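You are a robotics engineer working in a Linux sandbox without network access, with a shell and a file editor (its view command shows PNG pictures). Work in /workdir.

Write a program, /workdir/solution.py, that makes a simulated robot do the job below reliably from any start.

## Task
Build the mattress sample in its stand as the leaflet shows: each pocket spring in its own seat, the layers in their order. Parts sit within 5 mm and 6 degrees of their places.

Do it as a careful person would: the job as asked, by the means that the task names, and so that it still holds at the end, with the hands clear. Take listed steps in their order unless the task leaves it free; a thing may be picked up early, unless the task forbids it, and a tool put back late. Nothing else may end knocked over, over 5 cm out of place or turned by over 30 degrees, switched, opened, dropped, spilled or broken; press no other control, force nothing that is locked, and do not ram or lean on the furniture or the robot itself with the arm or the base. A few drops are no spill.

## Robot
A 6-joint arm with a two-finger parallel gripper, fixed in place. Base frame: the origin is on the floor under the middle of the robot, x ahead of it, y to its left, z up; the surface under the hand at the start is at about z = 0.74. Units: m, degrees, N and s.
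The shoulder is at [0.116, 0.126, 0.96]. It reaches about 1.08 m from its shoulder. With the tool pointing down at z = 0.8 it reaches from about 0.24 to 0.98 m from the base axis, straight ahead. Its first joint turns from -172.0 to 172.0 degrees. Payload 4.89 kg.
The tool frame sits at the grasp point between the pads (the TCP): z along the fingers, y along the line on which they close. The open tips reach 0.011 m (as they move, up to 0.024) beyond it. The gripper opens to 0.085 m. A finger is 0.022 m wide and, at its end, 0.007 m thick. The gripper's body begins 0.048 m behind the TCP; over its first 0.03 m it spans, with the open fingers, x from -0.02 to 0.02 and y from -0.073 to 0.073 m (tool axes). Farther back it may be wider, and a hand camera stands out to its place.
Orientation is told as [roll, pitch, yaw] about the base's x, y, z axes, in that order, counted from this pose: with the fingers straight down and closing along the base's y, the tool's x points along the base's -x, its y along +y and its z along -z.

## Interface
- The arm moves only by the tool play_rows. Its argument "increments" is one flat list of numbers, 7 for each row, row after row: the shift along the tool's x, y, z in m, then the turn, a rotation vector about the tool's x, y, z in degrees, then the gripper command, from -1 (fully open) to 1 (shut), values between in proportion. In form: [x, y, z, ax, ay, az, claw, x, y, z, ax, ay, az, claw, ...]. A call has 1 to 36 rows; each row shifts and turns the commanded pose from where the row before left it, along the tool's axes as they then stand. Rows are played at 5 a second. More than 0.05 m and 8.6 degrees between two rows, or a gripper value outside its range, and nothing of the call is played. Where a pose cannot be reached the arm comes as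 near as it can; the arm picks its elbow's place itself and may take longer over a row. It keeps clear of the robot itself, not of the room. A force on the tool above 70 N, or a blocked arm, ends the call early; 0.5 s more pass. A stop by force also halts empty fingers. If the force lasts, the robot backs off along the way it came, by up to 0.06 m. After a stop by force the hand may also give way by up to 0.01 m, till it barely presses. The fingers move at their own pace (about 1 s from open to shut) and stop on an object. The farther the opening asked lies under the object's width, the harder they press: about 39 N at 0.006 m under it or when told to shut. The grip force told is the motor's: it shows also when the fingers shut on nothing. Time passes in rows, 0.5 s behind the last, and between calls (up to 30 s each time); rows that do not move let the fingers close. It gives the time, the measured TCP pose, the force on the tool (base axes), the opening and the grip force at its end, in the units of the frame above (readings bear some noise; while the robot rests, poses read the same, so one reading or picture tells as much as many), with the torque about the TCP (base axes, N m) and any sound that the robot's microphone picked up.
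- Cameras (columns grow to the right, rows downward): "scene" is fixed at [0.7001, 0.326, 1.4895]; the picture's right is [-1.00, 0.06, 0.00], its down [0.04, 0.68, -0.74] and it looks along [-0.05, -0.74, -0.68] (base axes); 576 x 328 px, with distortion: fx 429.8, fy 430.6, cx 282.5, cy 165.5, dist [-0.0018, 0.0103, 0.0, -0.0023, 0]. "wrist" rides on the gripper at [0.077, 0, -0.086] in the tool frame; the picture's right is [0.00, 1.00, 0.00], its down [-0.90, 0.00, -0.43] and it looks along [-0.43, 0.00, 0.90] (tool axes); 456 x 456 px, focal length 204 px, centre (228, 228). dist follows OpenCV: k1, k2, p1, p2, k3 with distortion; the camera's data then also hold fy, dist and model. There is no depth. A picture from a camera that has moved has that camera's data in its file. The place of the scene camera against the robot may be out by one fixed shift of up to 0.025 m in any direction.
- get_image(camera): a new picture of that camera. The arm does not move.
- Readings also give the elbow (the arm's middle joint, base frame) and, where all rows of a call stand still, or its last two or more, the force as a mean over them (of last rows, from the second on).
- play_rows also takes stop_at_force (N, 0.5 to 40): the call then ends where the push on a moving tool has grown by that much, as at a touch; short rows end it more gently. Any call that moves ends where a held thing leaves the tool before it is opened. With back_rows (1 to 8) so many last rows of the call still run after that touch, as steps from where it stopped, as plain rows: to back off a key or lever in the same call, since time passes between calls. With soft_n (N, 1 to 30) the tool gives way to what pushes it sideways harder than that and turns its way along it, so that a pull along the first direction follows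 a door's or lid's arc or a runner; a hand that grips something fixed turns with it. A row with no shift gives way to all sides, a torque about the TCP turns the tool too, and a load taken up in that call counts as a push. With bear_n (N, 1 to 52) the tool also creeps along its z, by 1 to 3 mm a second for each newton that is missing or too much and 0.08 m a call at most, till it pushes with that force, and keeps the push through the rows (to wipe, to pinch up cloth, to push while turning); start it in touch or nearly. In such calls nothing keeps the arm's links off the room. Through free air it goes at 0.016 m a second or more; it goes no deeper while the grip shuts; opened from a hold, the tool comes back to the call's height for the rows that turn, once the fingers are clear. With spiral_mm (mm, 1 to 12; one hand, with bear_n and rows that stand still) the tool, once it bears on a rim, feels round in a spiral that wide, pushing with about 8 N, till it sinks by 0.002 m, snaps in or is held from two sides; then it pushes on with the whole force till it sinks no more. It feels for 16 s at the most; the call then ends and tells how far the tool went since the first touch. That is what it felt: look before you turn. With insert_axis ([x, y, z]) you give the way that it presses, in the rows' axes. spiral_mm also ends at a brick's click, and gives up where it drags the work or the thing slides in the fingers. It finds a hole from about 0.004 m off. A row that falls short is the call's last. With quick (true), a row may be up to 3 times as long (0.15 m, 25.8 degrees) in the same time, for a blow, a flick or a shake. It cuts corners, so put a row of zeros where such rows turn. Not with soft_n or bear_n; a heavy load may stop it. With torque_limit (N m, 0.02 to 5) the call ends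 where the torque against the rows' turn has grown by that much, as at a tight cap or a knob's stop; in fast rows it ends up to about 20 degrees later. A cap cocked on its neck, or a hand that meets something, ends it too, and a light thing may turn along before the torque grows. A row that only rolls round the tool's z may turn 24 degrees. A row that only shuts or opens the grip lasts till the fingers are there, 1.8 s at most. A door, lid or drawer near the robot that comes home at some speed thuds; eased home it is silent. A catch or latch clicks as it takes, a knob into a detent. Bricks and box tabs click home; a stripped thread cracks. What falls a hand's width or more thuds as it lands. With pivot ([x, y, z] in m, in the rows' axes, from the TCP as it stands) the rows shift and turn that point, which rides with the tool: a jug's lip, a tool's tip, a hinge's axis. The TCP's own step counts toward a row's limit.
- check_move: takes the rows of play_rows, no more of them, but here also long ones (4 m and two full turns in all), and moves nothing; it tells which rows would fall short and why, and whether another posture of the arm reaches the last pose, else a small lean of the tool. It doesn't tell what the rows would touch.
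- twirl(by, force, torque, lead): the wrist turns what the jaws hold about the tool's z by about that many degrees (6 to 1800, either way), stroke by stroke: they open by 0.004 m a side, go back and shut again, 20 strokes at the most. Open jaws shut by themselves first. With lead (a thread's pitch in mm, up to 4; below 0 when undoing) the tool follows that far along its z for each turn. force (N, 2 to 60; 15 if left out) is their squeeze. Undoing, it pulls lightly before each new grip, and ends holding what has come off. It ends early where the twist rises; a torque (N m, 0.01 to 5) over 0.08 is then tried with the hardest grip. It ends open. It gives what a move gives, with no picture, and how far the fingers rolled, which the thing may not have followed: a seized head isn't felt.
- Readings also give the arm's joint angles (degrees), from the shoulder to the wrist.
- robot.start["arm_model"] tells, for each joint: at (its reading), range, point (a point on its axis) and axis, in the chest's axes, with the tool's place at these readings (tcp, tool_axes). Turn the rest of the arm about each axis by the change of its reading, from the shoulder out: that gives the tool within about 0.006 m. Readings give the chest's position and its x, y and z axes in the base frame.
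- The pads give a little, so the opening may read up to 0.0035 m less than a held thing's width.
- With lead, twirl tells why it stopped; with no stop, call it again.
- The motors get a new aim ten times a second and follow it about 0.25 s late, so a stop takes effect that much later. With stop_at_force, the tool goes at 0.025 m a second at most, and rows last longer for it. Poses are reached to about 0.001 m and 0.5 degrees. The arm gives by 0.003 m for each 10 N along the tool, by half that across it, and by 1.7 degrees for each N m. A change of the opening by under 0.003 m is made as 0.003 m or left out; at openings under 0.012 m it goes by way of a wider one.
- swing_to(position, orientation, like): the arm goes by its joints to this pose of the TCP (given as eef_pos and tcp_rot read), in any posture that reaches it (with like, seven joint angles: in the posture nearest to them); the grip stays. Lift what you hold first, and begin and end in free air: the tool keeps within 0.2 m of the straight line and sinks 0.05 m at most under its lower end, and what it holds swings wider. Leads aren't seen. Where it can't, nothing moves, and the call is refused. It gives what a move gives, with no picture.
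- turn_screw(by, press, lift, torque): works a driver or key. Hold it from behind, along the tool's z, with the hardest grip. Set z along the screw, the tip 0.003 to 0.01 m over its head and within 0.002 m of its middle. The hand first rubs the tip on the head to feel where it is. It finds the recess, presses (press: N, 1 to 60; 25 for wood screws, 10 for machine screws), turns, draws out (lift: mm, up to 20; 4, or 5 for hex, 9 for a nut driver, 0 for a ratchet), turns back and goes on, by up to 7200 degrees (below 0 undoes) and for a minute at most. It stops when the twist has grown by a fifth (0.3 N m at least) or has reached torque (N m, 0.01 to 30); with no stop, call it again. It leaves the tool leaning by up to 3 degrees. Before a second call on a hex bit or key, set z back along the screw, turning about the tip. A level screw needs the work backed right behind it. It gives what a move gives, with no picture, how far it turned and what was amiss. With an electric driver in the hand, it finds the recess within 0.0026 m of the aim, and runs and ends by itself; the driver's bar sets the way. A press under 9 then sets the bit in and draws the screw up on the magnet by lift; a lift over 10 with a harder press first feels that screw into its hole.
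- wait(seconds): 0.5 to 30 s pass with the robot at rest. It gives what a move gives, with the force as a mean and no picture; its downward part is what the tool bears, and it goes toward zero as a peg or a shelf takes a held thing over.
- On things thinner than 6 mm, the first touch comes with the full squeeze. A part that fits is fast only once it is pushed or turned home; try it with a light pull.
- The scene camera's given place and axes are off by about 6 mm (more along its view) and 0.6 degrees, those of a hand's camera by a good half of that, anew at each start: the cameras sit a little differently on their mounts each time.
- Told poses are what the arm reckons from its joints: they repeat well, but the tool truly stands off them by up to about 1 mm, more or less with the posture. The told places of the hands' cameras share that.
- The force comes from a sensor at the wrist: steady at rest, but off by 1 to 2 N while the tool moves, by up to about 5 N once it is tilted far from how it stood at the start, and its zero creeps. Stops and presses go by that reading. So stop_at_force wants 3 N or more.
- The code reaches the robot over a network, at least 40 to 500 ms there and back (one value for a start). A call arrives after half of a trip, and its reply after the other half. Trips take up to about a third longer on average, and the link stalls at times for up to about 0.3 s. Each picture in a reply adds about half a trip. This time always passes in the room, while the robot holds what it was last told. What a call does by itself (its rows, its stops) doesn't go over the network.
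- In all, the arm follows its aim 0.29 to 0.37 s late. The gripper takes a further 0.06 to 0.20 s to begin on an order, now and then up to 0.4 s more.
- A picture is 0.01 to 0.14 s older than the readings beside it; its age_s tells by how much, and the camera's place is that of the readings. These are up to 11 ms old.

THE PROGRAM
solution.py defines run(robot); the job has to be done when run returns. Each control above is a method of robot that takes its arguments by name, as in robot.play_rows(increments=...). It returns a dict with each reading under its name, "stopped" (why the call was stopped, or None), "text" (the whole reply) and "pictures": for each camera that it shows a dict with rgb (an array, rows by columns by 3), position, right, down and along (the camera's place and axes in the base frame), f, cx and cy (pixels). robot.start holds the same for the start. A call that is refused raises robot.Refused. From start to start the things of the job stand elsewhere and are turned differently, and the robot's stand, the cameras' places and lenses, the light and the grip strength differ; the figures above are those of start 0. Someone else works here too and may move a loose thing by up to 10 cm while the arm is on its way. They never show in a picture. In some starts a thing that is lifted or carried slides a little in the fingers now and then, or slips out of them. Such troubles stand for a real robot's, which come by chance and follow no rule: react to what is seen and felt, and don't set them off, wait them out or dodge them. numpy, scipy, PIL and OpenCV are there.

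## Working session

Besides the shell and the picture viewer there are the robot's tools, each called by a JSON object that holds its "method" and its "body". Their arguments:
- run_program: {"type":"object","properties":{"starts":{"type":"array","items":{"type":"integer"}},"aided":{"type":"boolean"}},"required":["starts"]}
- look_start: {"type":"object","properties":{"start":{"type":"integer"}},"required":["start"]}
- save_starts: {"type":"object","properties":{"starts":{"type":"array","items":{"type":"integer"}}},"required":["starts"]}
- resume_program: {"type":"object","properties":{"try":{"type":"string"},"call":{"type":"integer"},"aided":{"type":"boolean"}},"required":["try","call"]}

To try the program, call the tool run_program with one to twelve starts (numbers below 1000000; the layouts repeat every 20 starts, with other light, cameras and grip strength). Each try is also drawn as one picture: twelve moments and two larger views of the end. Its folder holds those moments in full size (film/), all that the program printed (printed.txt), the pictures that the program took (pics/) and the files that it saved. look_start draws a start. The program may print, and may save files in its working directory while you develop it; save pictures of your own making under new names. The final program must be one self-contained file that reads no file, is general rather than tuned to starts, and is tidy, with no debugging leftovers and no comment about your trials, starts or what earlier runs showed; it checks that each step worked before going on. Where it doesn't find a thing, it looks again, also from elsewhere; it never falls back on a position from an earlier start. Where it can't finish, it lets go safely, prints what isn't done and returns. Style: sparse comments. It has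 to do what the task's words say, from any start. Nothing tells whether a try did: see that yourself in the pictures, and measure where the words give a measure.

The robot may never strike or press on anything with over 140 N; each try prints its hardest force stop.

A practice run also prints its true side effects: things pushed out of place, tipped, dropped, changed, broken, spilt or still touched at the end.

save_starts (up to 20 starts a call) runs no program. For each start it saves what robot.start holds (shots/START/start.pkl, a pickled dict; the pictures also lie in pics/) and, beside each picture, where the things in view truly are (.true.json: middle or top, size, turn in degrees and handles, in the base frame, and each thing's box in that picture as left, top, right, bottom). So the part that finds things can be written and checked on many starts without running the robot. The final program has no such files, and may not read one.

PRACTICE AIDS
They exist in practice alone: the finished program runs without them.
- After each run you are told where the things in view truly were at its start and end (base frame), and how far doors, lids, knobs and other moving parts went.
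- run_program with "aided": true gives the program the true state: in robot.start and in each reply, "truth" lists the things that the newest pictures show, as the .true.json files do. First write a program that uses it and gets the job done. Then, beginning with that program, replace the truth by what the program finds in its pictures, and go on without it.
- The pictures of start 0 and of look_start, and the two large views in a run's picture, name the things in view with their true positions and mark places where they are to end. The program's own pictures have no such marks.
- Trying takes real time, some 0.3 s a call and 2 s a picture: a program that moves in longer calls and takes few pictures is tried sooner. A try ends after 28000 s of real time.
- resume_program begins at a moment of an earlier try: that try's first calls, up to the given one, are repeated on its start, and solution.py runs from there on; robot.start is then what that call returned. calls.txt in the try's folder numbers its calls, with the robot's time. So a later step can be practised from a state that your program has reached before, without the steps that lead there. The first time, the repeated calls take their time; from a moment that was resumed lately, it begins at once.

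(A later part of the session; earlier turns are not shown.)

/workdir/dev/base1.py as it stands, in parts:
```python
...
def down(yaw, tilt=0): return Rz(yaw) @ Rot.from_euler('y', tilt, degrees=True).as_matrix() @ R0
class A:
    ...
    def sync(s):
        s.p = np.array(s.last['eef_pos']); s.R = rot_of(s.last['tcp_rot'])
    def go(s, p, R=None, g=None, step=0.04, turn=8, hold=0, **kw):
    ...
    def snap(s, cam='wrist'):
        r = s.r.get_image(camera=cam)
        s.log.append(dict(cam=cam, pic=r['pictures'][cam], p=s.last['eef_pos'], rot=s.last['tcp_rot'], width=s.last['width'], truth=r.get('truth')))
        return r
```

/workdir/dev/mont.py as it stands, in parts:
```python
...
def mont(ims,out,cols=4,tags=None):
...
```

{"method": "run_program", "body": {"starts": [2,3,4,6,7,9,14,17], "aided": true}}

```text
start 2: the program ran to its end; ended at 236 s after 146 calls; force stops 0; side effects: none; picture: runs/004_start2/film.png
truly, at the start (base frame, m): base foam middle [0.778, -0.239, 0.752], turned -49.0 degrees; pocket spring middle [0.638, -0.5, 0.79], turned 91.0 degrees; pocket spring middle [0.72, -0.459, 0.79], turned -167.0 degrees; pocket spring middle [0.569, -0.659, 0.79], turned -118.0 degrees; pocket spring middle [0.672, -0.603, 0.79], turned -73.0 degrees; felt pad middle [0.235, -0.653, 0.748], turned -59.0 degrees; latex layer middle [0.74, -0.35, 0.752], turned -41.0 degrees; quilted top middle [0.349, -0.603, 0.753], turned -47.0 degrees; sample stand middle [0.509, -0.438, 0.831], turned -135.0 degrees
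truly, at the end (base frame, m): base foam middle [0.509, -0.439, 0.774], turned -135.0 degrees; pocket spring middle [0.566, -0.381, 0.83], turned -104.0 degrees; pocket spring middle [0.528, -0.419, 0.83], turned -43.0 degrees; pocket spring middle [0.491, -0.458, 0.83], turned 77.0 degrees; pocket spring middle [0.451, -0.495, 0.83], turned -163.0 degrees; felt pad middle [0.509, -0.438, 0.888], turned -135.0 degrees; latex layer middle [0.508, -0.438, 0.908], turned 45.0 degrees; quilted top middle [0.509, -0.438, 0.933], turned -135.0 degrees; sample stand middle [0.509, -0.438, 0.831], turned -135.0 degrees; leaflet middle [0.829, -0.66, 0.873], turned -133.0 degrees

start 3: the program ran to its end; ended at 220 s after 134 calls; force stops 0; side effects: none; picture: runs/004_start3/film.png
truly, at the start (base frame, m): base foam middle [0.77, -0.167, 0.752], turned 95.0 degrees; pocket spring middle [0.638, -0.398, 0.79], turned -40.0 degrees; pocket spring middle [0.741, -0.461, 0.79], turned -170.0 degrees; pocket spring middle [0.549, -0.635, 0.79], turned -129.0 degrees; pocket spring middle [0.556, -0.527, 0.79], turned 78.0 degrees; felt pad middle [0.211, -0.654, 0.748], turned 97.0 degrees; latex layer middle [0.625, -0.242, 0.752], turned -46.0 degrees; quilted top middle [0.361, -0.573, 0.753], turned -44.0 degrees; sample stand middle [0.474, -0.403, 0.831], turned -135.0 degrees
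truly, at the end (base frame, m): base foam middle [0.475, -0.402, 0.774], turned 45.0 degrees; pocket spring middle [0.533, -0.343, 0.83], turned 65.0 degrees; pocket spring middle [0.493, -0.385, 0.83], turned -145.0 degrees; pocket spring middle [0.627, -0.598, 0.79], turned -124.0 degrees; pocket spring middle [0.417, -0.458, 0.83], turned -11.0 degrees; felt pad middle [0.476, -0.403, 0.888], turned 45.0 degrees; latex layer middle [0.475, -0.402, 0.908], turned -135.0 degrees; quilted top middle [0.474, -0.404, 0.933], turned 45.0 degrees; sample stand middle [0.475, -0.402, 0.831], turned -135.0 degrees

start 4: the program ran to its end; ended at 251 s after 134 calls; force stops 0; side effects: none; picture: runs/004_start4/film.png
truly, at the start (base frame, m): base foam middle [0.627, 0.483, 0.752], turned -151.0 degrees; pocket spring middle [0.715, 0.126, 0.79], turned -9.0 degrees; pocket spring middle [0.731, 0.219, 0.79], turned 7.0 degrees; pocket spring middle [0.772, 0.019, 0.79], turned -81.0 degrees; pocket spring middle [0.69, 0.043, 0.79], turned -35.0 degrees; felt pad middle [0.672, -0.23, 0.748], turned 163.0 degrees; latex layer middle [0.621, 0.31, 0.752], turned 0.0 degrees; quilted top middle [0.663, -0.104, 0.753], turned -1.0 degrees; sample stand middle [0.57, 0.1, 0.831], turned -90.0 degrees
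truly, at the end (base frame, m): base foam middle [0.569, 0.099, 0.774], turned -90.0 degrees; pocket spring middle [0.57, 0.181, 0.83], turned 6.0 degrees; pocket spring middle [0.57, 0.127, 0.83], turned 61.0 degrees; pocket spring middle [0.57, 0.073, 0.83], turned -156.0 degrees; pocket spring middle [0.571, 0.019, 0.83], turned -110.0 degrees; felt pad middle [0.569, 0.099, 0.888], turned 90.0 degrees; latex layer middle [0.57, 0.101, 0.908], turned -90.0 degrees; quilted top middle [0.57, 0.1, 0.933], turned -90.0 degrees; sample stand middle [0.57, 0.1, 0.831], turned -90.0 degrees; leaflet middle [0.959, 0.088, 0.873], turned -89.0 degrees

start 6: the program ran to its end; ended at 222 s after 147 calls; force stops 0; side effects: none; picture: runs/004_start6/film.png
truly, at the start (base frame, m): base foam middle [0.77, -0.114, 0.752], turned -47.0 degrees; pocket spring middle [0.698, -0.431, 0.79], turned 169.0 degrees; pocket spring middle [0.777, -0.368, 0.79], turned -142.0 degrees; pocket spring middle [0.76, -0.484, 0.79], turned -130.0 degrees; pocket spring middle [0.605, -0.548, 0.79], turned 43.0 degrees; felt pad middle [0.4, -0.677, 0.748], turned -25.0 degrees; latex layer middle [0.818, -0.276, 0.752], turned -46.0 degrees; quilted top middle [0.459, -0.551, 0.753], turned 139.0 degrees; sample stand middle [0.58, -0.367, 0.831], turned -135.0 degrees
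truly, at the end (base frame, m): base foam middle [0.58, -0.367, 0.774], turned -135.0 degrees; pocket spring middle [0.637, -0.31, 0.83], turned -135.0 degrees; pocket spring middle [0.6, -0.348, 0.83], turned -28.0 degrees; pocket spring middle [0.561, -0.387, 0.83], turned 75.0 degrees; pocket spring middle [0.632, -0.634, 0.79], turned 55.0 degrees; felt pad middle [0.58, -0.366, 0.888], turned 45.0 degrees; latex layer middle [0.58, -0.367, 0.908], turned -135.0 degrees; quilted top middle [0.58, -0.367, 0.933], turned -135.0 degrees; sample stand middle [0.58, -0.367, 0.831], turned -135.0 degrees; leaflet middle [0.841, -0.675, 0.873], turned -135.0 degrees

start 7: the program ran to its end; ended at 225 s after 134 calls; force stops 0; side effects: none; picture: runs/004_start7/film.png
truly, at the start (base frame, m): base foam middle [0.714, -0.241, 0.752], turned -60.0 degrees; pocket spring middle [0.624, -0.603, 0.79], turned 155.0 degrees; pocket spring middle [0.491, -0.631, 0.79], turned -12.0 degrees; pocket spring middle [0.776, -0.448, 0.79], turned -96.0 degrees; pocket spring middle [0.582, -0.714, 0.79], turned 15.0 degrees; felt pad middle [0.328, -0.767, 0.748], turned -35.0 degrees; latex layer middle [0.579, -0.28, 0.752], turned -41.0 degrees; quilted top middle [0.43, -0.722, 0.753], turned -47.0 degrees; sample stand middle [0.474, -0.474, 0.831], turned -135.0 degrees
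truly, at the end (base frame, m): base foam middle [0.475, -0.474, 0.774], turned -135.0 degrees; pocket spring middle [0.533, -0.417, 0.83], turned -40.0 degrees; pocket spring middle [0.495, -0.453, 0.83], turned 78.0 degrees; pocket spring middle [0.459, -0.493, 0.83], turned 140.0 degrees; pocket spring middle [0.414, -0.539, 0.833], turned -53.0 degrees; felt pad middle [0.474, -0.474, 0.892], turned 45.0 degrees; latex layer middle [0.473, -0.473, 0.912], turned 45.0 degrees; quilted top middle [0.474, -0.473, 0.937], turned -135.0 degrees; sample stand middle [0.474, -0.474, 0.831], turned -135.0 degrees; leaflet middle [0.765, -0.755, 0.873], turned -137.0 degrees

start 9: the program ran to its end; ended at 302 s after 162 calls; force stops 1, the hardest at 81 N; side effects: none; picture: runs/004_start9/film.png
truly, at the start (base frame, m): base foam middle [0.4, -0.654, 0.752], turned -84.0 degrees; pocket spring middle [0.064, -0.811, 0.79], turned 102.0 degrees; pocket spring middle [0.196, -0.684, 0.79], turned -18.0 degrees; pocket spring middle [0.07, -0.695, 0.79], turned 15.0 degrees; pocket spring middle [-0.02, -0.744, 0.79], turned -18.0 degrees; felt pad middle [-0.23, -0.475, 0.748], turned 92.0 degrees; latex layer middle [0.306, -0.587, 0.752], turned -90.0 degrees; quilted top middle [-0.134, -0.594, 0.753], turned -89.0 degrees; sample stand middle [0.1, -0.57, 0.831], turned 180.0 degrees
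truly, at the end (base frame, m): base foam middle [0.399, -0.654, 0.752], turned -84.0 degrees; pocket spring middle [0.064, -0.811, 0.79], turned 102.0 degrees; pocket spring middle [0.196, -0.684, 0.79], turned -18.0 degrees; pocket spring middle [0.072, -0.696, 0.79], turned 14.0 degrees; pocket spring middle [0.036, -0.66, 0.774], turned 152.0 degrees; felt pad middle [-0.23, -0.475, 0.748], turned 92.0 degrees; latex layer middle [0.1, -0.57, 0.774], turned -180.0 degrees; quilted top middle [-0.134, -0.594, 0.753], turned -89.0 degrees; sample stand middle [0.1, -0.57, 0.831], turned 180.0 degrees; leaflet middle [0.123, -0.967, 0.873], turned 178.0 degrees

start 14: the program ran to its end; ended at 209 s after 138 calls; force stops 2, the hardest at 99 N; side effects: none; picture: runs/004_start14/film.png
truly, at the start (base frame, m): base foam middle [0.439, -0.615, 0.752], turned -82.0 degrees; pocket spring middle [0.2, -0.712, 0.79], turned 165.0 degrees; pocket spring middle [0.099, -0.764, 0.79], turned 162.0 degrees; pocket spring middle [0.216, -0.796, 0.79], turned 16.0 degrees; pocket spring middle [0.013, -0.732, 0.79], turned 107.0 degrees; felt pad middle [-0.317, -0.692, 0.748], turned -175.0 degrees; latex layer middle [0.31, -0.631, 0.752], turned -91.0 degrees; quilted top middle [-0.118, -0.542, 0.753], turned -87.0 degrees; sample stand middle [0.1, -0.57, 0.831], turned 180.0 degrees
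truly, at the end (base frame, m): base foam middle [0.439, -0.615, 0.752], turned -82.0 degrees; pocket spring middle [0.2, -0.712, 0.79], turned 165.0 degrees; pocket spring middle [0.099, -0.764, 0.79], turned 162.0 degrees; pocket spring middle [0.216, -0.796, 0.79], turned 16.0 degrees; pocket spring middle [0.013, -0.732, 0.79], turned 107.0 degrees; felt pad middle [-0.317, -0.692, 0.748], turned -175.0 degrees; latex layer middle [0.318, -0.63, 0.752], turned -93.0 degrees; quilted top middle [-0.118, -0.542, 0.753], turned -87.0 degrees; sample stand middle [0.13, -0.544, 0.841], turned 155.0 degrees; leaflet middle [0.069, -0.957, 0.873], turned 177.0 degrees; thread guide bar middle [0.66, -0.62, 0.748], turned -90.0 degrees

start 17: the program ran to its end; ended at 247 s after 134 calls; force stops 0; side effects: none; picture: runs/004_start17/film.png
truly, at the start (base frame, m): base foam middle [0.63, 0.409, 0.752], turned 157.0 degrees; pocket spring middle [0.693, -0.03, 0.79], turned -109.0 degrees; pocket spring middle [0.753, 0.129, 0.79], turned 66.0 degrees; pocket spring middle [0.739, -0.111, 0.79], turned -168.0 degrees; pocket spring middle [0.803, 0.013, 0.79], turned 150.0 degrees; felt pad middle [0.593, -0.358, 0.748], turned 27.0 degrees; latex layer middle [0.64, 0.217, 0.752], turned 0.0 degrees; quilted top middle [0.613, -0.225, 0.753], turned -2.0 degrees; sample stand middle [0.57, 0.0, 0.831], turned -90.0 degrees
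truly, at the end (base frame, m): base foam middle [0.569, 0.0, 0.774], turned 90.0 degrees; pocket spring middle [0.571, 0.081, 0.83], turned 12.0 degrees; pocket spring middle [0.569, 0.027, 0.83], turned -139.0 degrees; pocket spring middle [0.571, -0.028, 0.83], turned 43.0 degrees; pocket spring middle [0.57, -0.082, 0.83], turned 60.0 degrees; felt pad middle [0.571, 0.0, 0.888], turned 90.0 degrees; latex layer middle [0.57, 0.0, 0.908], turned -90.0 degrees; quilted top middle [0.571, 0.0, 0.933], turned -90.0 degrees; sample stand middle [0.57, 0.0, 0.831], turned -90.0 degrees; leaflet middle [0.964, -0.014, 0.873], turned -91.0 degrees
```

```bash
cd /workdir; for d in runs/00[4-9]* runs/01*; do echo $d; grep -v -e ' grip ' $d/events.txt | cut -c1-250 | grep -e MOVED -e LOST -e TILT -e STOP ; done
```

```text
runs/004_start14
29 MOVED near pocket spring sample stand [0.1, -0.57, 0.831] 180.0 -> [0.735, -0.735, 0.834] 180.0 0
40 MOVED over pocket spring sample stand [0.1, -0.57, 0.831] 180.0 -> [0.745, -0.59, 0.787] -90.0 0
40 MOVED over pocket spring leaflet [0.069, -0.957, 0.873] 177.0 -> [0.745, -0.65, 0.787] -90.0 0
48 MOVED left pocket spring thread guide bar [0.66, -0.62, 0.748] -90.0 -> [0.745, -0.59, 0.787] -90.0 0
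48 MOVED left pocket spring cone spindle [0.745, -0.59, 0.787] -90.0 -> [0.745, -0.53, 0.749] -90.0 0
48 MOVED left pocket spring sample stand [0.1, -0.57, 0.831] 180.0 -> [0.735, -0.735, 0.834] 180.0 0
48 MOVED left pocket spring pole cap [0.745, -0.53, 0.749] -90.0 -> [0.66, -0.62, 0.748] -90.0 0
53 MOVED near pocket spring cone spindle [0.745, -0.59, 0.787] -90.0 -> [0.735, -0.735, 0.834] 180.0 0
53 MOVED near pocket spring pole cap [0.745, -0.53, 0.749] -90.0 -> [0.66, -0.62, 0.748] -90.0 0
53 MOVED near pocket spring cone spindle [0.745, -0.65, 0.787] -90.0 -> [0.069, -0.957, 0.873] 177.0 0
53 MOVED near pocket spring upper pole [0.735, -0.735, 0.834] 180.0 -> [0.1, -0.57, 0.831] 180.0 0
53 MOVED near pocket spring thread guide bar [0.66, -0.62, 0.748] -90.0 -> [0.745, -0.65, 0.787] -90.0 0
63 MOVED over pocket spring leaflet [0.069, -0.957, 0.873] 177.0 -> [0.1, -0.57, 0.831] 180.0 0
63 MOVED over pocket spring sample stand [0.1, -0.57, 0.831] 180.0 -> [0.745, -0.59, 0.787] -90.0 0
73 MOVED left pocket spring thread guide bar [0.66, -0.62, 0.748] -90.0 -> [0.745, -0.59, 0.787] -90.0 0
73 MOVED left pocket spring sample stand [0.1, -0.57, 0.831] 180.0 -> [0.745, -0.53, 0.749] -90.0 0
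73 MOVED left pocket spring cone spindle [0.745, -0.59, 0.787] -90.0 -> [0.745, -0.65, 0.787] -90.0 0
73 MOVED left pocket spring cone spindle [0.745, -0.65, 0.787] -90.0 -> [0.66, -0.62, 0.748] -90.0 0
77 MOVED near pocket spring cone spindle [0.745, -0.59, 0.787] -90.0 -> [0.735, -0.735, 0.834] 180.0 0
77 MOVED near pocket spring pole cap [0.745, -0.53, 0.749] -90.0 -> [0.66, -0.62, 0.748] -90.0 0
77 MOVED near pocket spring thread guide bar [0.66, -0.62, 0.748] -90.0 -> [0.745, -0.59, 0.787] -90.0 0
77 MOVED near pocket spring upper pole [0.735, -0.735, 0.834] 180.0 -> [0.825, -0.735, 0.827] 180.0 0
77 MOVED near pocket spring lower pole [0.825, -0.735, 0.827] 180.0 -> [0.745, -0.53, 0.749] -90.0 0
88 MOVED over pocket spring thread guide bar [0.66, -0.62, 0.748] -90.0 -> [0.1, -0.57, 0.831] 180.0 0
127 MOVED left pocket spring sample stand [0.1, -0.57, 0.831] 180.0 -> [0.745, -0.59, 0.787] -90.0 0
132 MOVED near felt pad cone spindle [0.745, -0.59, 0.787] -90.0 -> [0.069, -0.957, 0.873] 177.0 0
132 MOVED near felt pad pole cap [0.745, -0.53, 0.749] -90.0 -> [0.1, -0.57, 0.831] 180.0 0
145 MOVED over felt pad leaflet [0.069, -0.957, 0.873] 177.0 -> [0.1, -0.57, 0.831] 180.0 0
145 MOVED over felt pad sample stand [0.1, -0.57, 0.831] 180.0 -> [0.66, -0.62, 0.748] -90.0 0
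157 MOVED left felt pad sample stand [0.1, -0.57, 0.831] 180.0 -> [0.745, -0.59, 0.787] -90.0 0
157 MOVED left felt pad thread guide bar [0.66, -0.62, 0.748] -90.0 -> [0.745, -0.53, 0.749] -90.0 0
162 MOVED near latex layer cone spindle [0.745, -0.59, 0.787] -90.0 -> [0.1, -0.57, 0.831] 180.0 0
162 MOVED near latex layer pole cap [0.745, -0.53, 0.749] -90.0 -> [0.069, -0.957, 0.873] 177.0 0
162 MOVED near latex layer cone spindle [0.745, -0.65, 0.787] -90.0 -> [0.66, -0.62, 0.748] -90.0 0
176 MOVED over latex layer sample stand [0.114, -0.608, 0.834] -166.0 -> [0.13, -0.544, 0.841] 155.0 4
runs/004_start17
27 MOVED near base foam sample stand [0.57, 0.0, 0.831] -90.0 -> [0.62, 0.56, 0.748] 0.0 0
27 MOVED near base foam leaflet [0.964, -0.014, 0.873] -91.0 -> [0.735, 0.635, 0.834] -90.0 0
42 MOVED over base foam thread guide bar [0.62, 0.56, 0.748] 0.0 -> [0.57, 0.0, 0.831] -90.0 0
42 MOVED over base foam upper pole [0.735, 0.635, 0.834] -90.0 -> [0.964, -0.014, 0.873] -91.0 0
86 MOVED near pocket spring sample stand [0.57, 0.0, 0.831] -90.0 -> [0.964, -0.014, 0.873] -91.0 0
86 MOVED near pocket spring leaflet [0.964, -0.014, 0.873] -91.0 -> [0.57, 0.0, 0.831] -90.0 0
114 MOVED near pocket spring sample stand [0.57, 0.0, 0.831] -90.0 -> [0.964, -0.014, 0.873] -91.0 0
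114 MOVED near pocket spring leaflet [0.964, -0.014, 0.873] -91.0 -> [0.57, 0.0, 0.831] -90.0 0
142 MOVED near pocket spring sample stand [0.57, 0.0, 0.831] -90.0 -> [0.964, -0.014, 0.873] -91.0 0
142 MOVED near pocket spring leaflet [0.964, -0.014, 0.873] -91.0 -> [0.57, 0.0, 0.831] -90.0 0
155 MOVED over pocket spring leaflet [0.964, -0.014, 0.873] -91.0 -> [0.57, 0.0, 0.831] -90.0 0
155 MOVED over pocket spring sample stand [0.57, 0.0, 0.831] -90.0 -> [0.964, -0.014, 0.873] -91.0 0
199 MOVED near latex layer leaflet [0.964, -0.014, 0.873] -91.0 -> [0.62, 0.56, 0.748] 0.0 0
212 MOVED over latex layer thread guide bar [0.62, 0.56, 0.748] 0.0 -> [0.964, -0.014, 0.873] -91.0 0
runs/004_start2
24 MOVED near base foam sample stand [0.509, -0.438, 0.831] -135.0 -> [0.94, -0.078, 0.748] -45.0 0
24 MOVED near base foam leaflet [0.829, -0.66, 0.873] -133.0 -> [1.075, -0.106, 0.834] -135.0 0
37 MOVED over base foam thread guide bar [0.94, -0.078, 0.748] -45.0 -> [0.509, -0.438, 0.831] -135.0 0
37 MOVED over base foam cone spindle [0.979, 0.004, 0.787] -45.0 -> [0.829, -0.66, 0.873] -133.0 0
76 MOVED near pocket spring sample stand [0.509, -0.438, 0.831] -135.0 -> [0.829, -0.66, 0.873] -133.0 0
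76 MOVED near pocket spring leaflet [0.829, -0.66, 0.873] -133.0 -> [0.509, -0.438, 0.831] -135.0 0
100 MOVED near pocket spring sample stand [0.509, -0.438, 0.831] -135.0 -> [0.829, -0.66, 0.873] -133.0 0
100 MOVED near pocket spring leaflet [0.829, -0.66, 0.873] -133.0 -> [0.509, -0.438, 0.831] -135.0 0
126 MOVED near pocket spring sample stand [0.509, -0.438, 0.831] -135.0 -> [0.829, -0.66, 0.873] -133.0 0
126 MOVED near pocket spring leaflet [0.829, -0.66, 0.873] -133.0 -> [0.509, -0.438, 0.831] -135.0 0
138 MOVED over pocket spring leaflet [0.829, -0.66, 0.873] -133.0 -> [0.509, -0.438, 0.831] -135.0 0
138 MOVED over pocket spring sample stand [0.509, -0.438, 0.831] -135.0 -> [0.829, -0.66, 0.873] -133.0 0
160 LOST felt pad phase 0 stopped in row 3: the held thing left the tool; the commande [0.2351, -0.6526, 0.8009] {'name': 'felt pad', 'centre': [0.235, -0.652, 0.748], 'size': [0.256, 0.056, 0.016], 'yaw': -59.0, 'tilt': 0, 'foot_top_z': [0.74, 0.756
runs/004_start3
4 MOVED survey+ sample stand [0.474, -0.403, 0.831] -135.0 -> [0.653, -0.77, 0.873] -137.0 0
7 MOVED survey leaflet [0.653, -0.77, 0.873] -137.0 -> [0.474, -0.403, 0.831] -135.0 0
7 MOVED survey sample stand [0.474, -0.403, 0.831] -135.0 -> [0.653, -0.77, 0.873] -137.0 0
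25 MOVED near base foam sample stand [0.474, -0.403, 0.831] -135.0 -> [0.905, -0.042, 0.748] -45.0 0
38 MOVED over base foam thread guide bar [0.905, -0.042, 0.748] -45.0 -> [0.474, -0.403, 0.831] -135.0 0
38 MOVED over base foam upper pole [1.039, -0.071, 0.834] -135.0 -> [0.653, -0.77, 0.873] -137.0 0
101 MOVED near pocket spring sample stand [0.474, -0.403, 0.831] -135.0 -> [0.653, -0.77, 0.873] -137.0 0
112 MOVED over pocket spring leaflet [0.653, -0.77, 0.873] -137.0 -> [0.474, -0.403, 0.831] -135.0 0
112 MOVED over pocket spring sample stand [0.474, -0.403, 0.831] -135.0 -> [0.653, -0.77, 0.873] -137.0 0
176 MOVED near latex layer leaflet [0.653, -0.77, 0.873] -137.0 -> [0.905, -0.042, 0.748] -45.0 0
189 MOVED over latex layer thread guide bar [0.905, -0.042, 0.748] -45.0 -> [0.653, -0.77, 0.873] -137.0 0
runs/004_start4
32 MOVED near base foam sample stand [0.57, 0.1, 0.831] -90.0 -> [0.62, 0.66, 0.748] 0.0 0
32 MOVED near base foam leaflet [0.959, 0.088, 0.873] -89.0 -> [0.735, 0.735, 0.834] -90.0 0
48 MOVED over base foam thread guide bar [0.62, 0.66, 0.748] 0.0 -> [0.57, 0.1, 0.831] -90.0 0
48 MOVED over base foam cone spindle [0.65, 0.745, 0.787] 0.0 -> [0.959, 0.088, 0.873] -89.0 0
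117 MOVED near pocket spring sample stand [0.57, 0.1, 0.831] -90.0 -> [0.959, 0.088, 0.873] -89.0 0
117 MOVED near pocket spring leaflet [0.959, 0.088, 0.873] -89.0 -> [0.57, 0.1, 0.831] -90.0 0
130 MOVED over pocket spring leaflet [0.959, 0.088, 0.873] -89.0 -> [0.57, 0.1, 0.831] -90.0 0
130 MOVED over pocket spring sample stand [0.57, 0.1, 0.831] -90.0 -> [0.959, 0.088, 0.873] -89.0 0
201 MOVED near latex layer leaflet [0.959, 0.088, 0.873] -89.0 -> [0.62, 0.66, 0.748] 0.0 0
215 MOVED over latex layer thread guide bar [0.62, 0.66, 0.748] 0.0 -> [0.959, 0.088, 0.873] -89.0 0
runs/004_start6
23 MOVED near base foam sample stand [0.58, -0.367, 0.831] -135.0 -> [1.011, -0.007, 0.748] -45.0 0
95 MOVED near pocket spring sample stand [0.58, -0.367, 0.831] -135.0 -> [0.841, -0.675, 0.873] -135.0 0
95 MOVED near pocket spring leaflet [0.841, -0.675, 0.873] -135.0 -> [0.58, -0.367, 0.831] -135.0 0
106 MOVED lost leaflet [0.841, -0.675, 0.873] -135.0 -> [0.58, -0.367, 0.831] -135.0 0
106 MOVED lost sample stand [0.58, -0.367, 0.831] -135.0 -> [0.841, -0.675, 0.873] -135.0 0
106 LOST pocket spring phase 1 stopped in row 5: the held thing left the tool; the commande [0.7171, -0.4623, 0.9802] {'name': 'pocket spring', 'centre': [0.749, -0.486, 0.79], 'size': [0.051, 0.051, 0.1], 'yaw': -135.0, 'tilt': 0, 'foot_top_z': [0.7
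111 MOVED near pocket spring sample stand [0.58, -0.367, 0.831] -135.0 -> [0.841, -0.675, 0.873] -135.0 0
111 MOVED near pocket spring leaflet [0.841, -0.675, 0.873] -135.0 -> [0.58, -0.367, 0.831] -135.0 0
123 MOVED over pocket spring leaflet [0.841, -0.675, 0.873] -135.0 -> [0.58, -0.367, 0.831] -135.0 0
123 MOVED over pocket spring sample stand [0.58, -0.367, 0.831] -135.0 -> [0.841, -0.675, 0.873] -135.0 0
runs/004_start7
25 MOVED near base foam sample stand [0.474, -0.474, 0.831] -135.0 -> [0.905, -0.113, 0.748] -45.0 0
25 MOVED near base foam leaflet [0.765, -0.755, 0.873] -137.0 -> [0.474, -0.474, 0.831] -135.0 0
52 MOVED near pocket spring sample stand [0.474, -0.474, 0.831] -135.0 -> [0.765, -0.755, 0.873] -137.0 0
52 MOVED near pocket spring leaflet [0.765, -0.755, 0.873] -137.0 -> [0.474, -0.474, 0.831] -135.0 0
66 MOVED over pocket spring leaflet [0.765, -0.755, 0.873] -137.0 -> [0.474, -0.474, 0.831] -135.0 0
66 MOVED over pocket spring sample stand [0.474, -0.474, 0.831] -135.0 -> [0.765, -0.755, 0.873] -137.0 0
103 MOVED near pocket spring sample stand [0.474, -0.474, 0.831] -135.0 -> [0.765, -0.755, 0.873] -137.0 0
103 MOVED near pocket spring leaflet [0.765, -0.755, 0.873] -137.0 -> [0.474, -0.474, 0.831] -135.0 0
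116 MOVED over pocket spring leaflet [0.765, -0.755, 0.873] -137.0 -> [0.474, -0.474, 0.831] -135.0 0
116 MOVED over pocket spring sample stand [0.474, -0.474, 0.831] -135.0 -> [0.765, -0.755, 0.873] -137.0 0
129 MOVED near pocket spring sample stand [0.474, -0.474, 0.831] -135.0 -> [0.765, -0.755, 0.873] -137.0 0
129 MOVED near pocket spring leaflet [0.765, -0.755, 0.873] -137.0 -> [0.474, -0.474, 0.831] -135.0 0
141 MOVED over pocket spring leaflet [0.765, -0.755, 0.873] -137.0 -> [0.474, -0.474, 0.831] -135.0 0
141 MOVED over pocket spring sample stand [0.474, -0.474, 0.831] -135.0 -> [0.765, -0.755, 0.873] -137.0 0
150 MOVED left pocket spring pocket spring [0.454, -0.494, 0.83] 134.0 -> [0.459, -0.493, 0.83] 140.0 0
181 MOVED near latex layer leaflet [0.765, -0.755, 0.873] -137.0 -> [0.905, -0.113, 0.748] -45.0 0
runs/004_start9
27 MOVED near base foam sample stand [0.1, -0.57, 0.831] 180.0 -> [0.745, -0.53, 0.749] -90.0 0
41 MOVED over base foam thread guide bar [0.66, -0.62, 0.748] -90.0 -> [0.1, -0.57, 0.831] 180.0 0
55 MOVED near pocket spring sample stand [0.1, -0.57, 0.831] 180.0 -> [0.735, -0.735, 0.834] 180.0 0
68 MOVED over pocket spring upper pole [0.735, -0.735, 0.834] 180.0 -> [0.1, -0.57, 0.831] 180.0 0
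68 MOVED over pocket spring leaflet [0.123, -0.967, 0.873] 178.0 -> [0.745, -0.65, 0.787] -90.0 0
68 MOVED over pocket spring cone spindle [0.745, -0.65, 0.787] -90.0 -> [0.735, -0.735, 0.834] 180.0 0
81 MOVED left pocket spring thread guide bar [0.66, -0.62, 0.748] -90.0 -> [0.745, -0.53, 0.749] -90.0 0
81 MOVED left pocket spring sample stand [0.1, -0.57, 0.831] 180.0 -> [0.745, -0.59, 0.787] -90.0 0
81 MOVED left pocket spring cone spindle [0.745, -0.65, 0.787] -90.0 -> [0.66, -0.62, 0.748] -90.0 0
81 MOVED left pocket spring upper pole [0.735, -0.735, 0.834] 180.0 -> [0.745, -0.65, 0.787] -90.0 0
89 MOVED near pocket spring pole cap [0.745, -0.53, 0.749] -90.0 -> [0.66, -0.62, 0.748] -90.0 0
89 MOVED near pocket spring cone spindle [0.745, -0.59, 0.787] -90.0 -> [0.735, -0.735, 0.834] 180.0 0
89 MOVED near pocket spring thread guide bar [0.66, -0.62, 0.748] -90.0 -> [0.745, -0.65, 0.787] -90.0 0
89 MOVED near pocket spring cone spindle [0.745, -0.65, 0.787] -90.0 -> [0.825, -0.735, 0.827] 180.0 0
105 MOVED over pocket spring thread guide bar [0.66, -0.62, 0.748] -90.0 -> [0.1, -0.57, 0.831] 180.0 0
105 MOVED over pocket spring cone spindle [0.745, -0.65, 0.787] -90.0 -> [0.66, -0.62, 0.748] -90.0 0
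105 MOVED over pocket spring lower pole [0.825, -0.735, 0.827] 180.0 -> [0.745, -0.65, 0.787] -90.0 0
114 MOVED left pocket spring sample stand [0.1, -0.57, 0.831] 180.0 -> [0.66, -0.62, 0.748] -90.0 0
114 MOVED left pocket spring thread guide bar [0.66, -0.62, 0.748] -90.0 -> [0.745, -0.59, 0.787] -90.0 0
114 MOVED left pocket spring upper pole [0.735, -0.735, 0.834] 180.0 -> [0.745, -0.53, 0.749] -90.0 0
121 MOVED near pocket spring thread guide bar [0.66, -0.62, 0.748] -90.0 -> [0.1, -0.57, 0.831] 180.0 0
121 MOVED near pocket spring cone spindle [0.745, -0.59, 0.787] -90.0 -> [0.66, -0.62, 0.748] -90.0 0
121 MOVED near pocket spring pole cap [0.745, -0.53, 0.749] -90.0 -> [0.123, -0.967, 0.873] 178.0 0
121 MOVED near pocket spring cone spindle [0.745, -0.65, 0.787] -90.0 -> [0.735, -0.735, 0.834] 180.0 0
121 MOVED near pocket spring upper pole [0.735, -0.735, 0.834] 180.0 -> [0.745, -0.65, 0.787] -90.0 0
143 MOVED left pocket spring sample stand [0.1, -0.57, 0.831] 180.0 -> [0.66, -0.62, 0.748] -90.0 0
143 MOVED left pocket spring thread guide bar [0.66, -0.62, 0.748] -90.0 -> [0.745, -0.59, 0.787] -90.0 0
143 MOVED left pocket spring leaflet [0.123, -0.967, 0.873] 178.0 -> [0.745, -0.53, 0.749] -90.0 0
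151 MOVED near pocket spring thread guide bar [0.66, -0.62, 0.748] -90.0 -> [0.123, -0.967, 0.873] 178.0 0
151 MOVED near pocket spring cone spindle [0.745, -0.59, 0.787] -90.0 -> [0.1, -0.57, 0.831] 180.0 0
151 MOVED near pocket spring pole cap [0.745, -0.53, 0.749] -90.0 -> [0.66, -0.62, 0.748] -90.0 0
151 MOVED near pocket spring cone spindle [0.745, -0.65, 0.787] -90.0 -> [0.735, -0.735, 0.834] 180.0 0
167 MOVED over pocket spring leaflet [0.123, -0.967, 0.873] 178.0 -> [0.1, -0.57, 0.831] 180.0 0
167 MOVED over pocket spring sample stand [0.1, -0.57, 0.831] 180.0 -> [0.123, -0.967, 0.873] 178.0 0
178 MOVED left pocket spring sample stand [0.1, -0.57, 0.831] 180.0 -> [0.66, -0.62, 0.748] -90.0 0
178 MOVED left pocket spring leaflet [0.123, -0.967, 0.873] 178.0 -> [0.745, -0.59, 0.787] -90.0 0
178 MOVED left pocket spring thread guide bar [0.66, -0.62, 0.748] -90.0 -> [0.745, -0.53, 0.749] -90.0 0
184 MOVED near felt pad pocket spring [-0.02, -0.744, 0.79] -18.0 -> [-0.035, -0.68, 0.79] -35.0 0
184 MOVED near felt pad thread guide bar [0.66, -0.62, 0.748] -90.0 -> [0.1, -0.57, 0.831] 180.0 0
184 MOVED near felt pad cone spindle [0.745, -0.59, 0.787] -90.0 -> [0.123, -0.967, 0.873] 178.0 0
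194 MOVED lost pocket spring [-0.009, -0.648, 0.779] 25.0 -> [-0.007, -0.641, 0.787] 36.0 70
194 LOST felt pad phase 0 stopped in row 4: the held thing left the tool; the commande [-0.0045, -0.6815, 0.7828] {'name': 'felt pad', 'centre': [-0.23, -0.475, 0.748], 'size': [0.256, 0.056, 0.016], 'yaw': 92.0, 'tilt': 0, 'foot_top_z': [0.74, 0.756
197 MOVED after loss pocket spring [-0.007, -0.641, 0.787] 36.0 -> [0.036, -0.66, 0.774] 152.0 73
215 MOVED over felt pad leaflet [0.123, -0.967, 0.873] 178.0 -> [0.66, -0.62, 0.748] -90.0 0
228 MOVED left felt pad sample stand [0.1, -0.57, 0.831] 180.0 -> [0.735, -0.735, 0.834] 180.0 0
228 MOVED left felt pad leaflet [0.123, -0.967, 0.873] 178.0 -> [0.745, -0.65, 0.787] -90.0 0
234 MOVED near latex layer upper pole [0.735, -0.735, 0.834] 180.0 -> [0.1, -0.57, 0.831] 180.0 0
244 LOST latex layer phase 0 stopped in row 3: the held thing left the tool; the commande [0.2586, -0.4581, 0.7959] {'name': 'latex layer', 'centre': [0.307, -0.587, 0.752], 'size': [0.256, 0.056, 0.024], 'yaw': -90.0, 'tilt': 0, 'foot_top_z': [0.74,
265 MOVED over latex layer thread guide bar [0.66, -0.62, 0.748] -90.0 -> [0.123, -0.967, 0.873] 178.0 0
runs/01*grep: runs/01*/events.txt: No such file or directory
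```

```bash
cd /workdir; python3 - <<'EOF'
import pickle
for s in (9,14):
    L=pickle.load(open(f'runs/004_start{s}/log.pkl','rb')); print(s,pickle.load(open(f'shots/{s}/start.pkl','rb'))['joint angles'])
    for l in L[:9]: print('  ',l['tag'],l['p'],l['rot'])
EOF
for s in 3 6 7; do echo == $s; grep -v -e MOVED runs/004_start$s/events.txt | cut -c1-100 | grep -v placed | awk '{$1=$1};1' | tr '\n' ';' | sed 's/pocket spring/S/g'; echo; done
```

```text
9 [-105.5, -4.7, 0.0, 110.0, 105.3, 90.0, -105.3]
   survey+ [-0.0579, -0.5836, 1.1] [0.3, 0.1, -52.7]
   survey [0.1647, -0.463, 1.1] [-0.2, 0.2, -52.7]
   survey- [0.339, -0.2793, 1.1001] [-0.2, 0.2, -52.7]
   standA [0.089, -0.3599, 1.0386] [-0.2, 0.1, 26.6]
   standC [0.1385, -0.3912, 1.0083] [-0.2, 0.0, -63.3]
   standB [0.1424, -0.3327, 1.0388] [0.1, -0.1, -153.1]
   near base foam [0.421, -0.2858, 0.9085] [-0.2, -0.1, -57.4]
   grip base foam [0.4208, -0.2856, 0.7718] [-0.2, -0.2, -57.4]
   over base foam [0.1149, -0.3461, 0.9787] [-0.2, -0.3, 26.7]
14 [-114.6, 11.8, 0.0, 82.6, 94.4, 90.0, -114.6]
   survey+ [-0.0617, -0.5843, 1.1] [0.0, 0.0, -3.4]
   survey [-0.0614, -0.5798, 1.1001] [0.0, 0.0, -3.4]
   survey- [-0.0612, -0.5799, 1.1002] [0.0, 0.0, -3.4]
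   standA [-0.0624, -0.5839, 1.099] [0.0, 0.0, -1.9]
   standC [-0.0624, -0.5839, 1.0991] [0.0, 0.0, -2.9]
   standB [-0.0625, -0.584, 1.0991] [0.0, 0.0, -4.8]
   near base foam [-0.0636, -0.584, 1.0973] [0.0, 0.0, -4.7]
   grip base foam [-0.0635, -0.5839, 1.0976] [0.0, 0.0, -4.7]
   over base foam [-0.0634, -0.5835, 1.176] [0.0, 0.0, -4.7]
== 3
30 grip base foam [ 0. 0. 12.] 180 0 0.0432 3.4;38 over base foam [-0. -0. 12.] -180 0 0.0428 2.6;57 grip S [-4. 1. 44.] 20 0 0.048 33.4;64 over S [-5. 0. 44.] 20 3 0.048 34.1;80 grip S [-0. 1. 30.] 170 0 0.0499 29.5;87 over S [-1. 0. 30.] 169 0 0.0499 30.7;106 grip S [43. 74. 30.] -29 0 0.04 0.1;112 over S [ -4. 246. 191.] 11 0 0.04 0.1;132 grip S [-1. 0. 30.] 123 0 0.0508 33.1;138 over S [-0. -0. 30.] 123 1 0.0508 32.3;156 grip felt pad [-0. 0. 17.] -180 0 0.0444 5.4;164 over felt pad [-1. -0. 17.] -180 0 0.0439 4.9;182 grip latex layer [-1. 1. 12.] 0 0 0.0424 5.5;189 over latex layer [-1. -1. 13.] 0 0 0.042 3.4;206 grip quilted top [-1. 1. 16.] 0 0 0.0559 35.1;212 over quilted top [-1. 0. 20.] 0 0 0.0559 33.9;
== 6
28 grip base foam [-1. 0. 13.] 0 0 0.0432 2.3;35 over base foam [-1. -0. 12.] 0 0 0.0432 3.1;54 grip S [-1. 0. 30.] 180 0 0.0508 38.4;59 over S [-0. -0. 30.] -180 0 0.0508 38.2;77 grip S [-0. -0. 30.] -62 0 0.0508 36.3;84 over S [ 0. 1. 30.] -62 0 0.0508 36.2;99 grip S [-0. 0. 31.] -140 0 0.05 33.8;106 lost [-38. -11. 190.] -114 0 0.0404 0.1;106 LOST S phase 1 stopped in row 5: the held thing left the tool; the commande [0.7171,;116 grip S [-0. 0. 31.] -150 0 0.0508 37.0;123 over S [-1. -0. 30.] -150 0 0.0508 36.3;139 grip S [-90. 5. 30.] 130 0 0.0404 0.1;144 over S [-71. 225. 190.] -170 0 0.0404 0.1;163 grip felt pad [-1. 0. 18.] 0 0 0.044 5.2;170 over felt pad [-2. 0. 18.] 0 0 0.044 5.6;187 grip latex layer [-1.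 -0. 12.] 0 0 0.0432 2.5;194 over latex layer [-1. 0. 12.] 0 0 0.0432 3.3;210 grip quilted top [-0. -0. 11.] -180 0 0.056 39.5;216 over quilted top [-1. -0. 17.] -180 0 0.056 38.5;
== 7
31 grip base foam [ 1. -1. 13.] 0 0 0.0432 2.7;38 over base foam [ 0. -0. 13.] 0 0 0.0432 2.7;57 grip S [ 1. -0. 30.] -85 0 0.0508 38.1;66 over S [ 3. 1. 30.] -84 0 0.0508 39.1;84 grip S [-1. -1. 31.] 33 0 0.0508 38.2;91 over S [-0. -0. 30.] 33 0 0.0508 38.3;109 grip S [-1. -1. 29.] -91 0 0.0508 38.6;116 over S [-2. -0. 29.] -91 1 0.0508 38.1;135 grip S [-8. -1. 30.] 78 0 0.0496 33.8;141 over S [-9. -0. 30.] 77 0 0.0496 33.8;161 grip felt pad [-1. -1. 18.] 0 0 0.044 5.5;168 over felt pad [-1. -0. 18.] 0 0 0.044 5.2;186 grip latex layer [-2. -1. 14.] 0 0 0.0432 3.1;193 over latex layer [-1. -0. 14.] 0 0 0.0432 3.2;211 grip quilted top [-1. -1. 11.] 0 0 0.0559 41.2;218 over quilted top [-1. 0. 11.] 0 0 0.0559 40.4;
```

```bash
cd /workdir; cat dev/base1.py > solution.py; cat >> solution.py <<'EOF'
def run(robot):
    a = A(robot)
    def chk(*wps):
        p, R = a.p, a.R; rows = []
        for q, y in wps:
            q = np.array(q); R2 = down(y)
            rows += list(R.T @ (q - p)) + list(Rot.from_matrix(R.T @ R2).as_rotvec(degrees=True)) + [-1]
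            p, R = q, R2
        r = robot.check_move(increments=[float(v) for v in rows])
        print(wps, {k: v for k, v in r.items() if k not in ('truth','text')}, r['text'])
    chk(((-0.15, -0.67, 1.1), -90))
    chk(((0.1, -0.57, 1.0), -90), ((-0.317, -0.692, 1.0), -90))
    chk(((0.1, -0.57, 1.0), -90), ((-0.317, -0.692, 0.9), -90))
    chk(((0.1, -0.57, 1.0), -90), ((0, -0.8, 0.98), -90), ((-0.317, -0.692, 0.9), -90))
    chk(((0.1, -0.57, 1.0), -90), ((0, -0.8, 0.98), -90), ((-0.23, -0.475, 0.765), -90))
    L = a.go((-0.15, -0.67, 1.1), down(-90)); print(L['text'])
    a.sync(); a.go((0.1,-0.57,1.1), down(-90)); a.snap('scene')
    L = a.go((0.1,-0.57,1.1), down(-90, 60)); print(L['text']); a.snap()
EOF
```

```text
(no output)
```

{"method": "run_program", "body": {"starts": [14]}}

```text
start 14: the program ran to its end; ended at 7 s after 10 calls; force stops 0; side effects: none; picture: runs/005_start14/film.png
truly, at the start (base frame, m): base foam middle [0.439, -0.615, 0.752], turned -82.0 degrees; pocket spring middle [0.2, -0.712, 0.79], turned 165.0 degrees; pocket spring middle [0.099, -0.764, 0.79], turned 162.0 degrees; pocket spring middle [0.216, -0.796, 0.79], turned 16.0 degrees; pocket spring middle [0.013, -0.732, 0.79], turned 107.0 degrees; felt pad middle [-0.317, -0.692, 0.748], turned -175.0 degrees; latex layer middle [0.31, -0.631, 0.752], turned -91.0 degrees; quilted top middle [-0.118, -0.542, 0.753], turned -87.0 degrees; sample stand middle [0.1, -0.57, 0.831], turned 180.0 degrees
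truly, at the end (base frame, m): base foam middle [0.439, -0.615, 0.752], turned -82.0 degrees; pocket spring middle [0.2, -0.712, 0.79], turned 165.0 degrees; pocket spring middle [0.099, -0.764, 0.79], turned 162.0 degrees; pocket spring middle [0.216, -0.796, 0.79], turned 16.0 degrees; pocket spring middle [0.013, -0.732, 0.79], turned 107.0 degrees; felt pad middle [-0.317, -0.692, 0.748], turned -175.0 degrees; latex layer middle [0.31, -0.631, 0.752], turned -91.0 degrees; quilted top middle [-0.118, -0.542, 0.753], turned -87.0 degrees; sample stand middle [0.1, -0.57, 0.831], turned 180.0 degrees
0.692, 0.9), -90)) {'stopped': None, 'would fall short': "row 2 (row 2: the arm would meet the robot's body; short by 0.328 m and 0.0 degrees; no clear posture reaches the last pose from here; it does with the tool turned by [11.0, 11.0, 0.0] degrees about the base axes)", 'pictures': {}} would fall short: row 2 (row 2: the arm would meet the robot's body; short by 0.328 m and 0.0 degrees; no clear posture reaches the last pose from here; it does with the tool turned by [11.0, 11.0, 0.0] degrees about the base axes)
(((0.1, -0.57, 1.0), -90), ((0, -0.8, 0.98), -90), ((-0.317, -0.692, 0.9), -90)) {'stopped': None, 'would fall short': "row 3 (row 3: the arm would meet the robot's body; short by 0.149 m and 0.0 degrees; no clear posture reaches the last pose from here; it does with the tool turned by [11.0, 11.0, 0.0] degrees about the base axes)", 'pictures': {}} would fall short: row 3 (row 3: the arm would meet the robot's body; short by 0.149 m and 0.0 degrees; no clear posture reaches the last pose from here; it does with the tool turned by [11.0, 11.0, 0.0] degrees about the base axes)
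(((0.1, -0.57, 1.0), -90), ((0, -0.8, 0.98), -90), ((-0.23, -0.475, 0.765), -90)) {'stopped': None, 'would fall short': "row 3 (row 3: the arm would meet the robot's body; short by 0.286 m and 0.0 degrees; no clear posture reaches the last pose from here)", 'pictures': {}} would fall short: row 3 (row 3: the arm would meet the robot's body; short by 0.286 m and 0.0 degrees; no clear posture reaches the last pose from here)
time: 1.2
eef_pos: [-0.062, -0.5839, 1.1041]
tcp_rot: [0.0, 0.0, -3.1]
ft_force: [-0.8, -0.3, -0.3]
ft_torque: [0.04, -0.11, 0.01]
width: 0.0852
grasp_force: 0.1
joint angles: [-114.8, 12.3, 0.0, 81.9, 94.2, 90.0, -111.6]
elbow: [0.028, -0.085, 1.3749]
out of reach, approached as far as the arm can: row 1 (row 1: the arm would meet the robot's body; short by 0.006 m and 4.0 degrees)
joints allow a turn about the tool's z of: [280.0, -60.0]
chest position: [0.0001, 0.0001, 0.9601]
chest axes: [[1.0, 0.0, 0.0], [0.0, 1.0, 0.0], [0.0, 0.0, 1.0]]
time: 6.6
eef_pos: [0.1, -0.5708, 1.0996]
tcp_rot: [-0.3, 59.9, -90.3]
ft_force: [-0.2, 0.1, -0.1]
ft_torque: [-0.03, 0.02, -0.06]
width: 0.0852
grasp_force: 0.1
joint angles: [-97.0, 52.5, 0.0, 24.4, 17.2, 96.0, -3.3]
elbow: [0.026, -0.3358, 1.219]
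joints allow a turn about the tool's z of: [170.0, -170.0]
chest position: [0.0001, 0.0, 0.9601]
chest axes: [[1.0, 0.0, 0.0], [0.0, 1.0, 0.0001], [0.0, -0.0001, 1.0]]
```

```bash
cd /workdir; head -2 runs/005_start14/printed.txt | cut -c1-420; ls runs/005_start14/pics; python3 -c "
import cv2,numpy as np,glob
from dev.mont import mont
f=['runs/005_start14/pics/'+x for x in sorted(__import__('os').listdir('runs/005_start14/pics')) if x.endswith('png')][2:]
ims=[cv2.imread(x) for x in f]+[cv2.imread(f'shots/{i}/pics/000_scene.png') for i in (5,9,13,3)]
mont(ims,'pics/w.png',3)"
```

```text
(((-0.15, -0.67, 1.1), -90),) {'stopped': None, 'would fall short': "row 1 (row 1: the arm would meet the robot's body; short by 0.123 m and 87.0 degrees; no clear posture reaches the last pose from here; it does with the tool turned by [0.0, 30.0, 0.0] degrees about the base axes)", 'pictures': {}} would fall short: row 1 (row 1: the arm would meet the robot's body; short by 0.123 m and 87.0 degrees; no clear postur
(((0.1, -0.57, 1.0), -90), ((-0.317, -0.692, 1.0), -90)) {'stopped': None, 'would fall short': "row 2 (row 2: the arm would meet the robot's body; short by 0.314 m and 0.0 degrees; no clear posture reaches the last pose from here)", 'pictures': {}} would fall short: row 2 (row 2: the arm would meet the robot's body; short by 0.314 m and 0.0 degrees; no clear posture reaches the last pose from here)
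000_scene.json
000_scene.png
000_wrist.json
000_wrist.png
008_scene.json
008_scene.png
010_wrist.json
010_wrist.png
```

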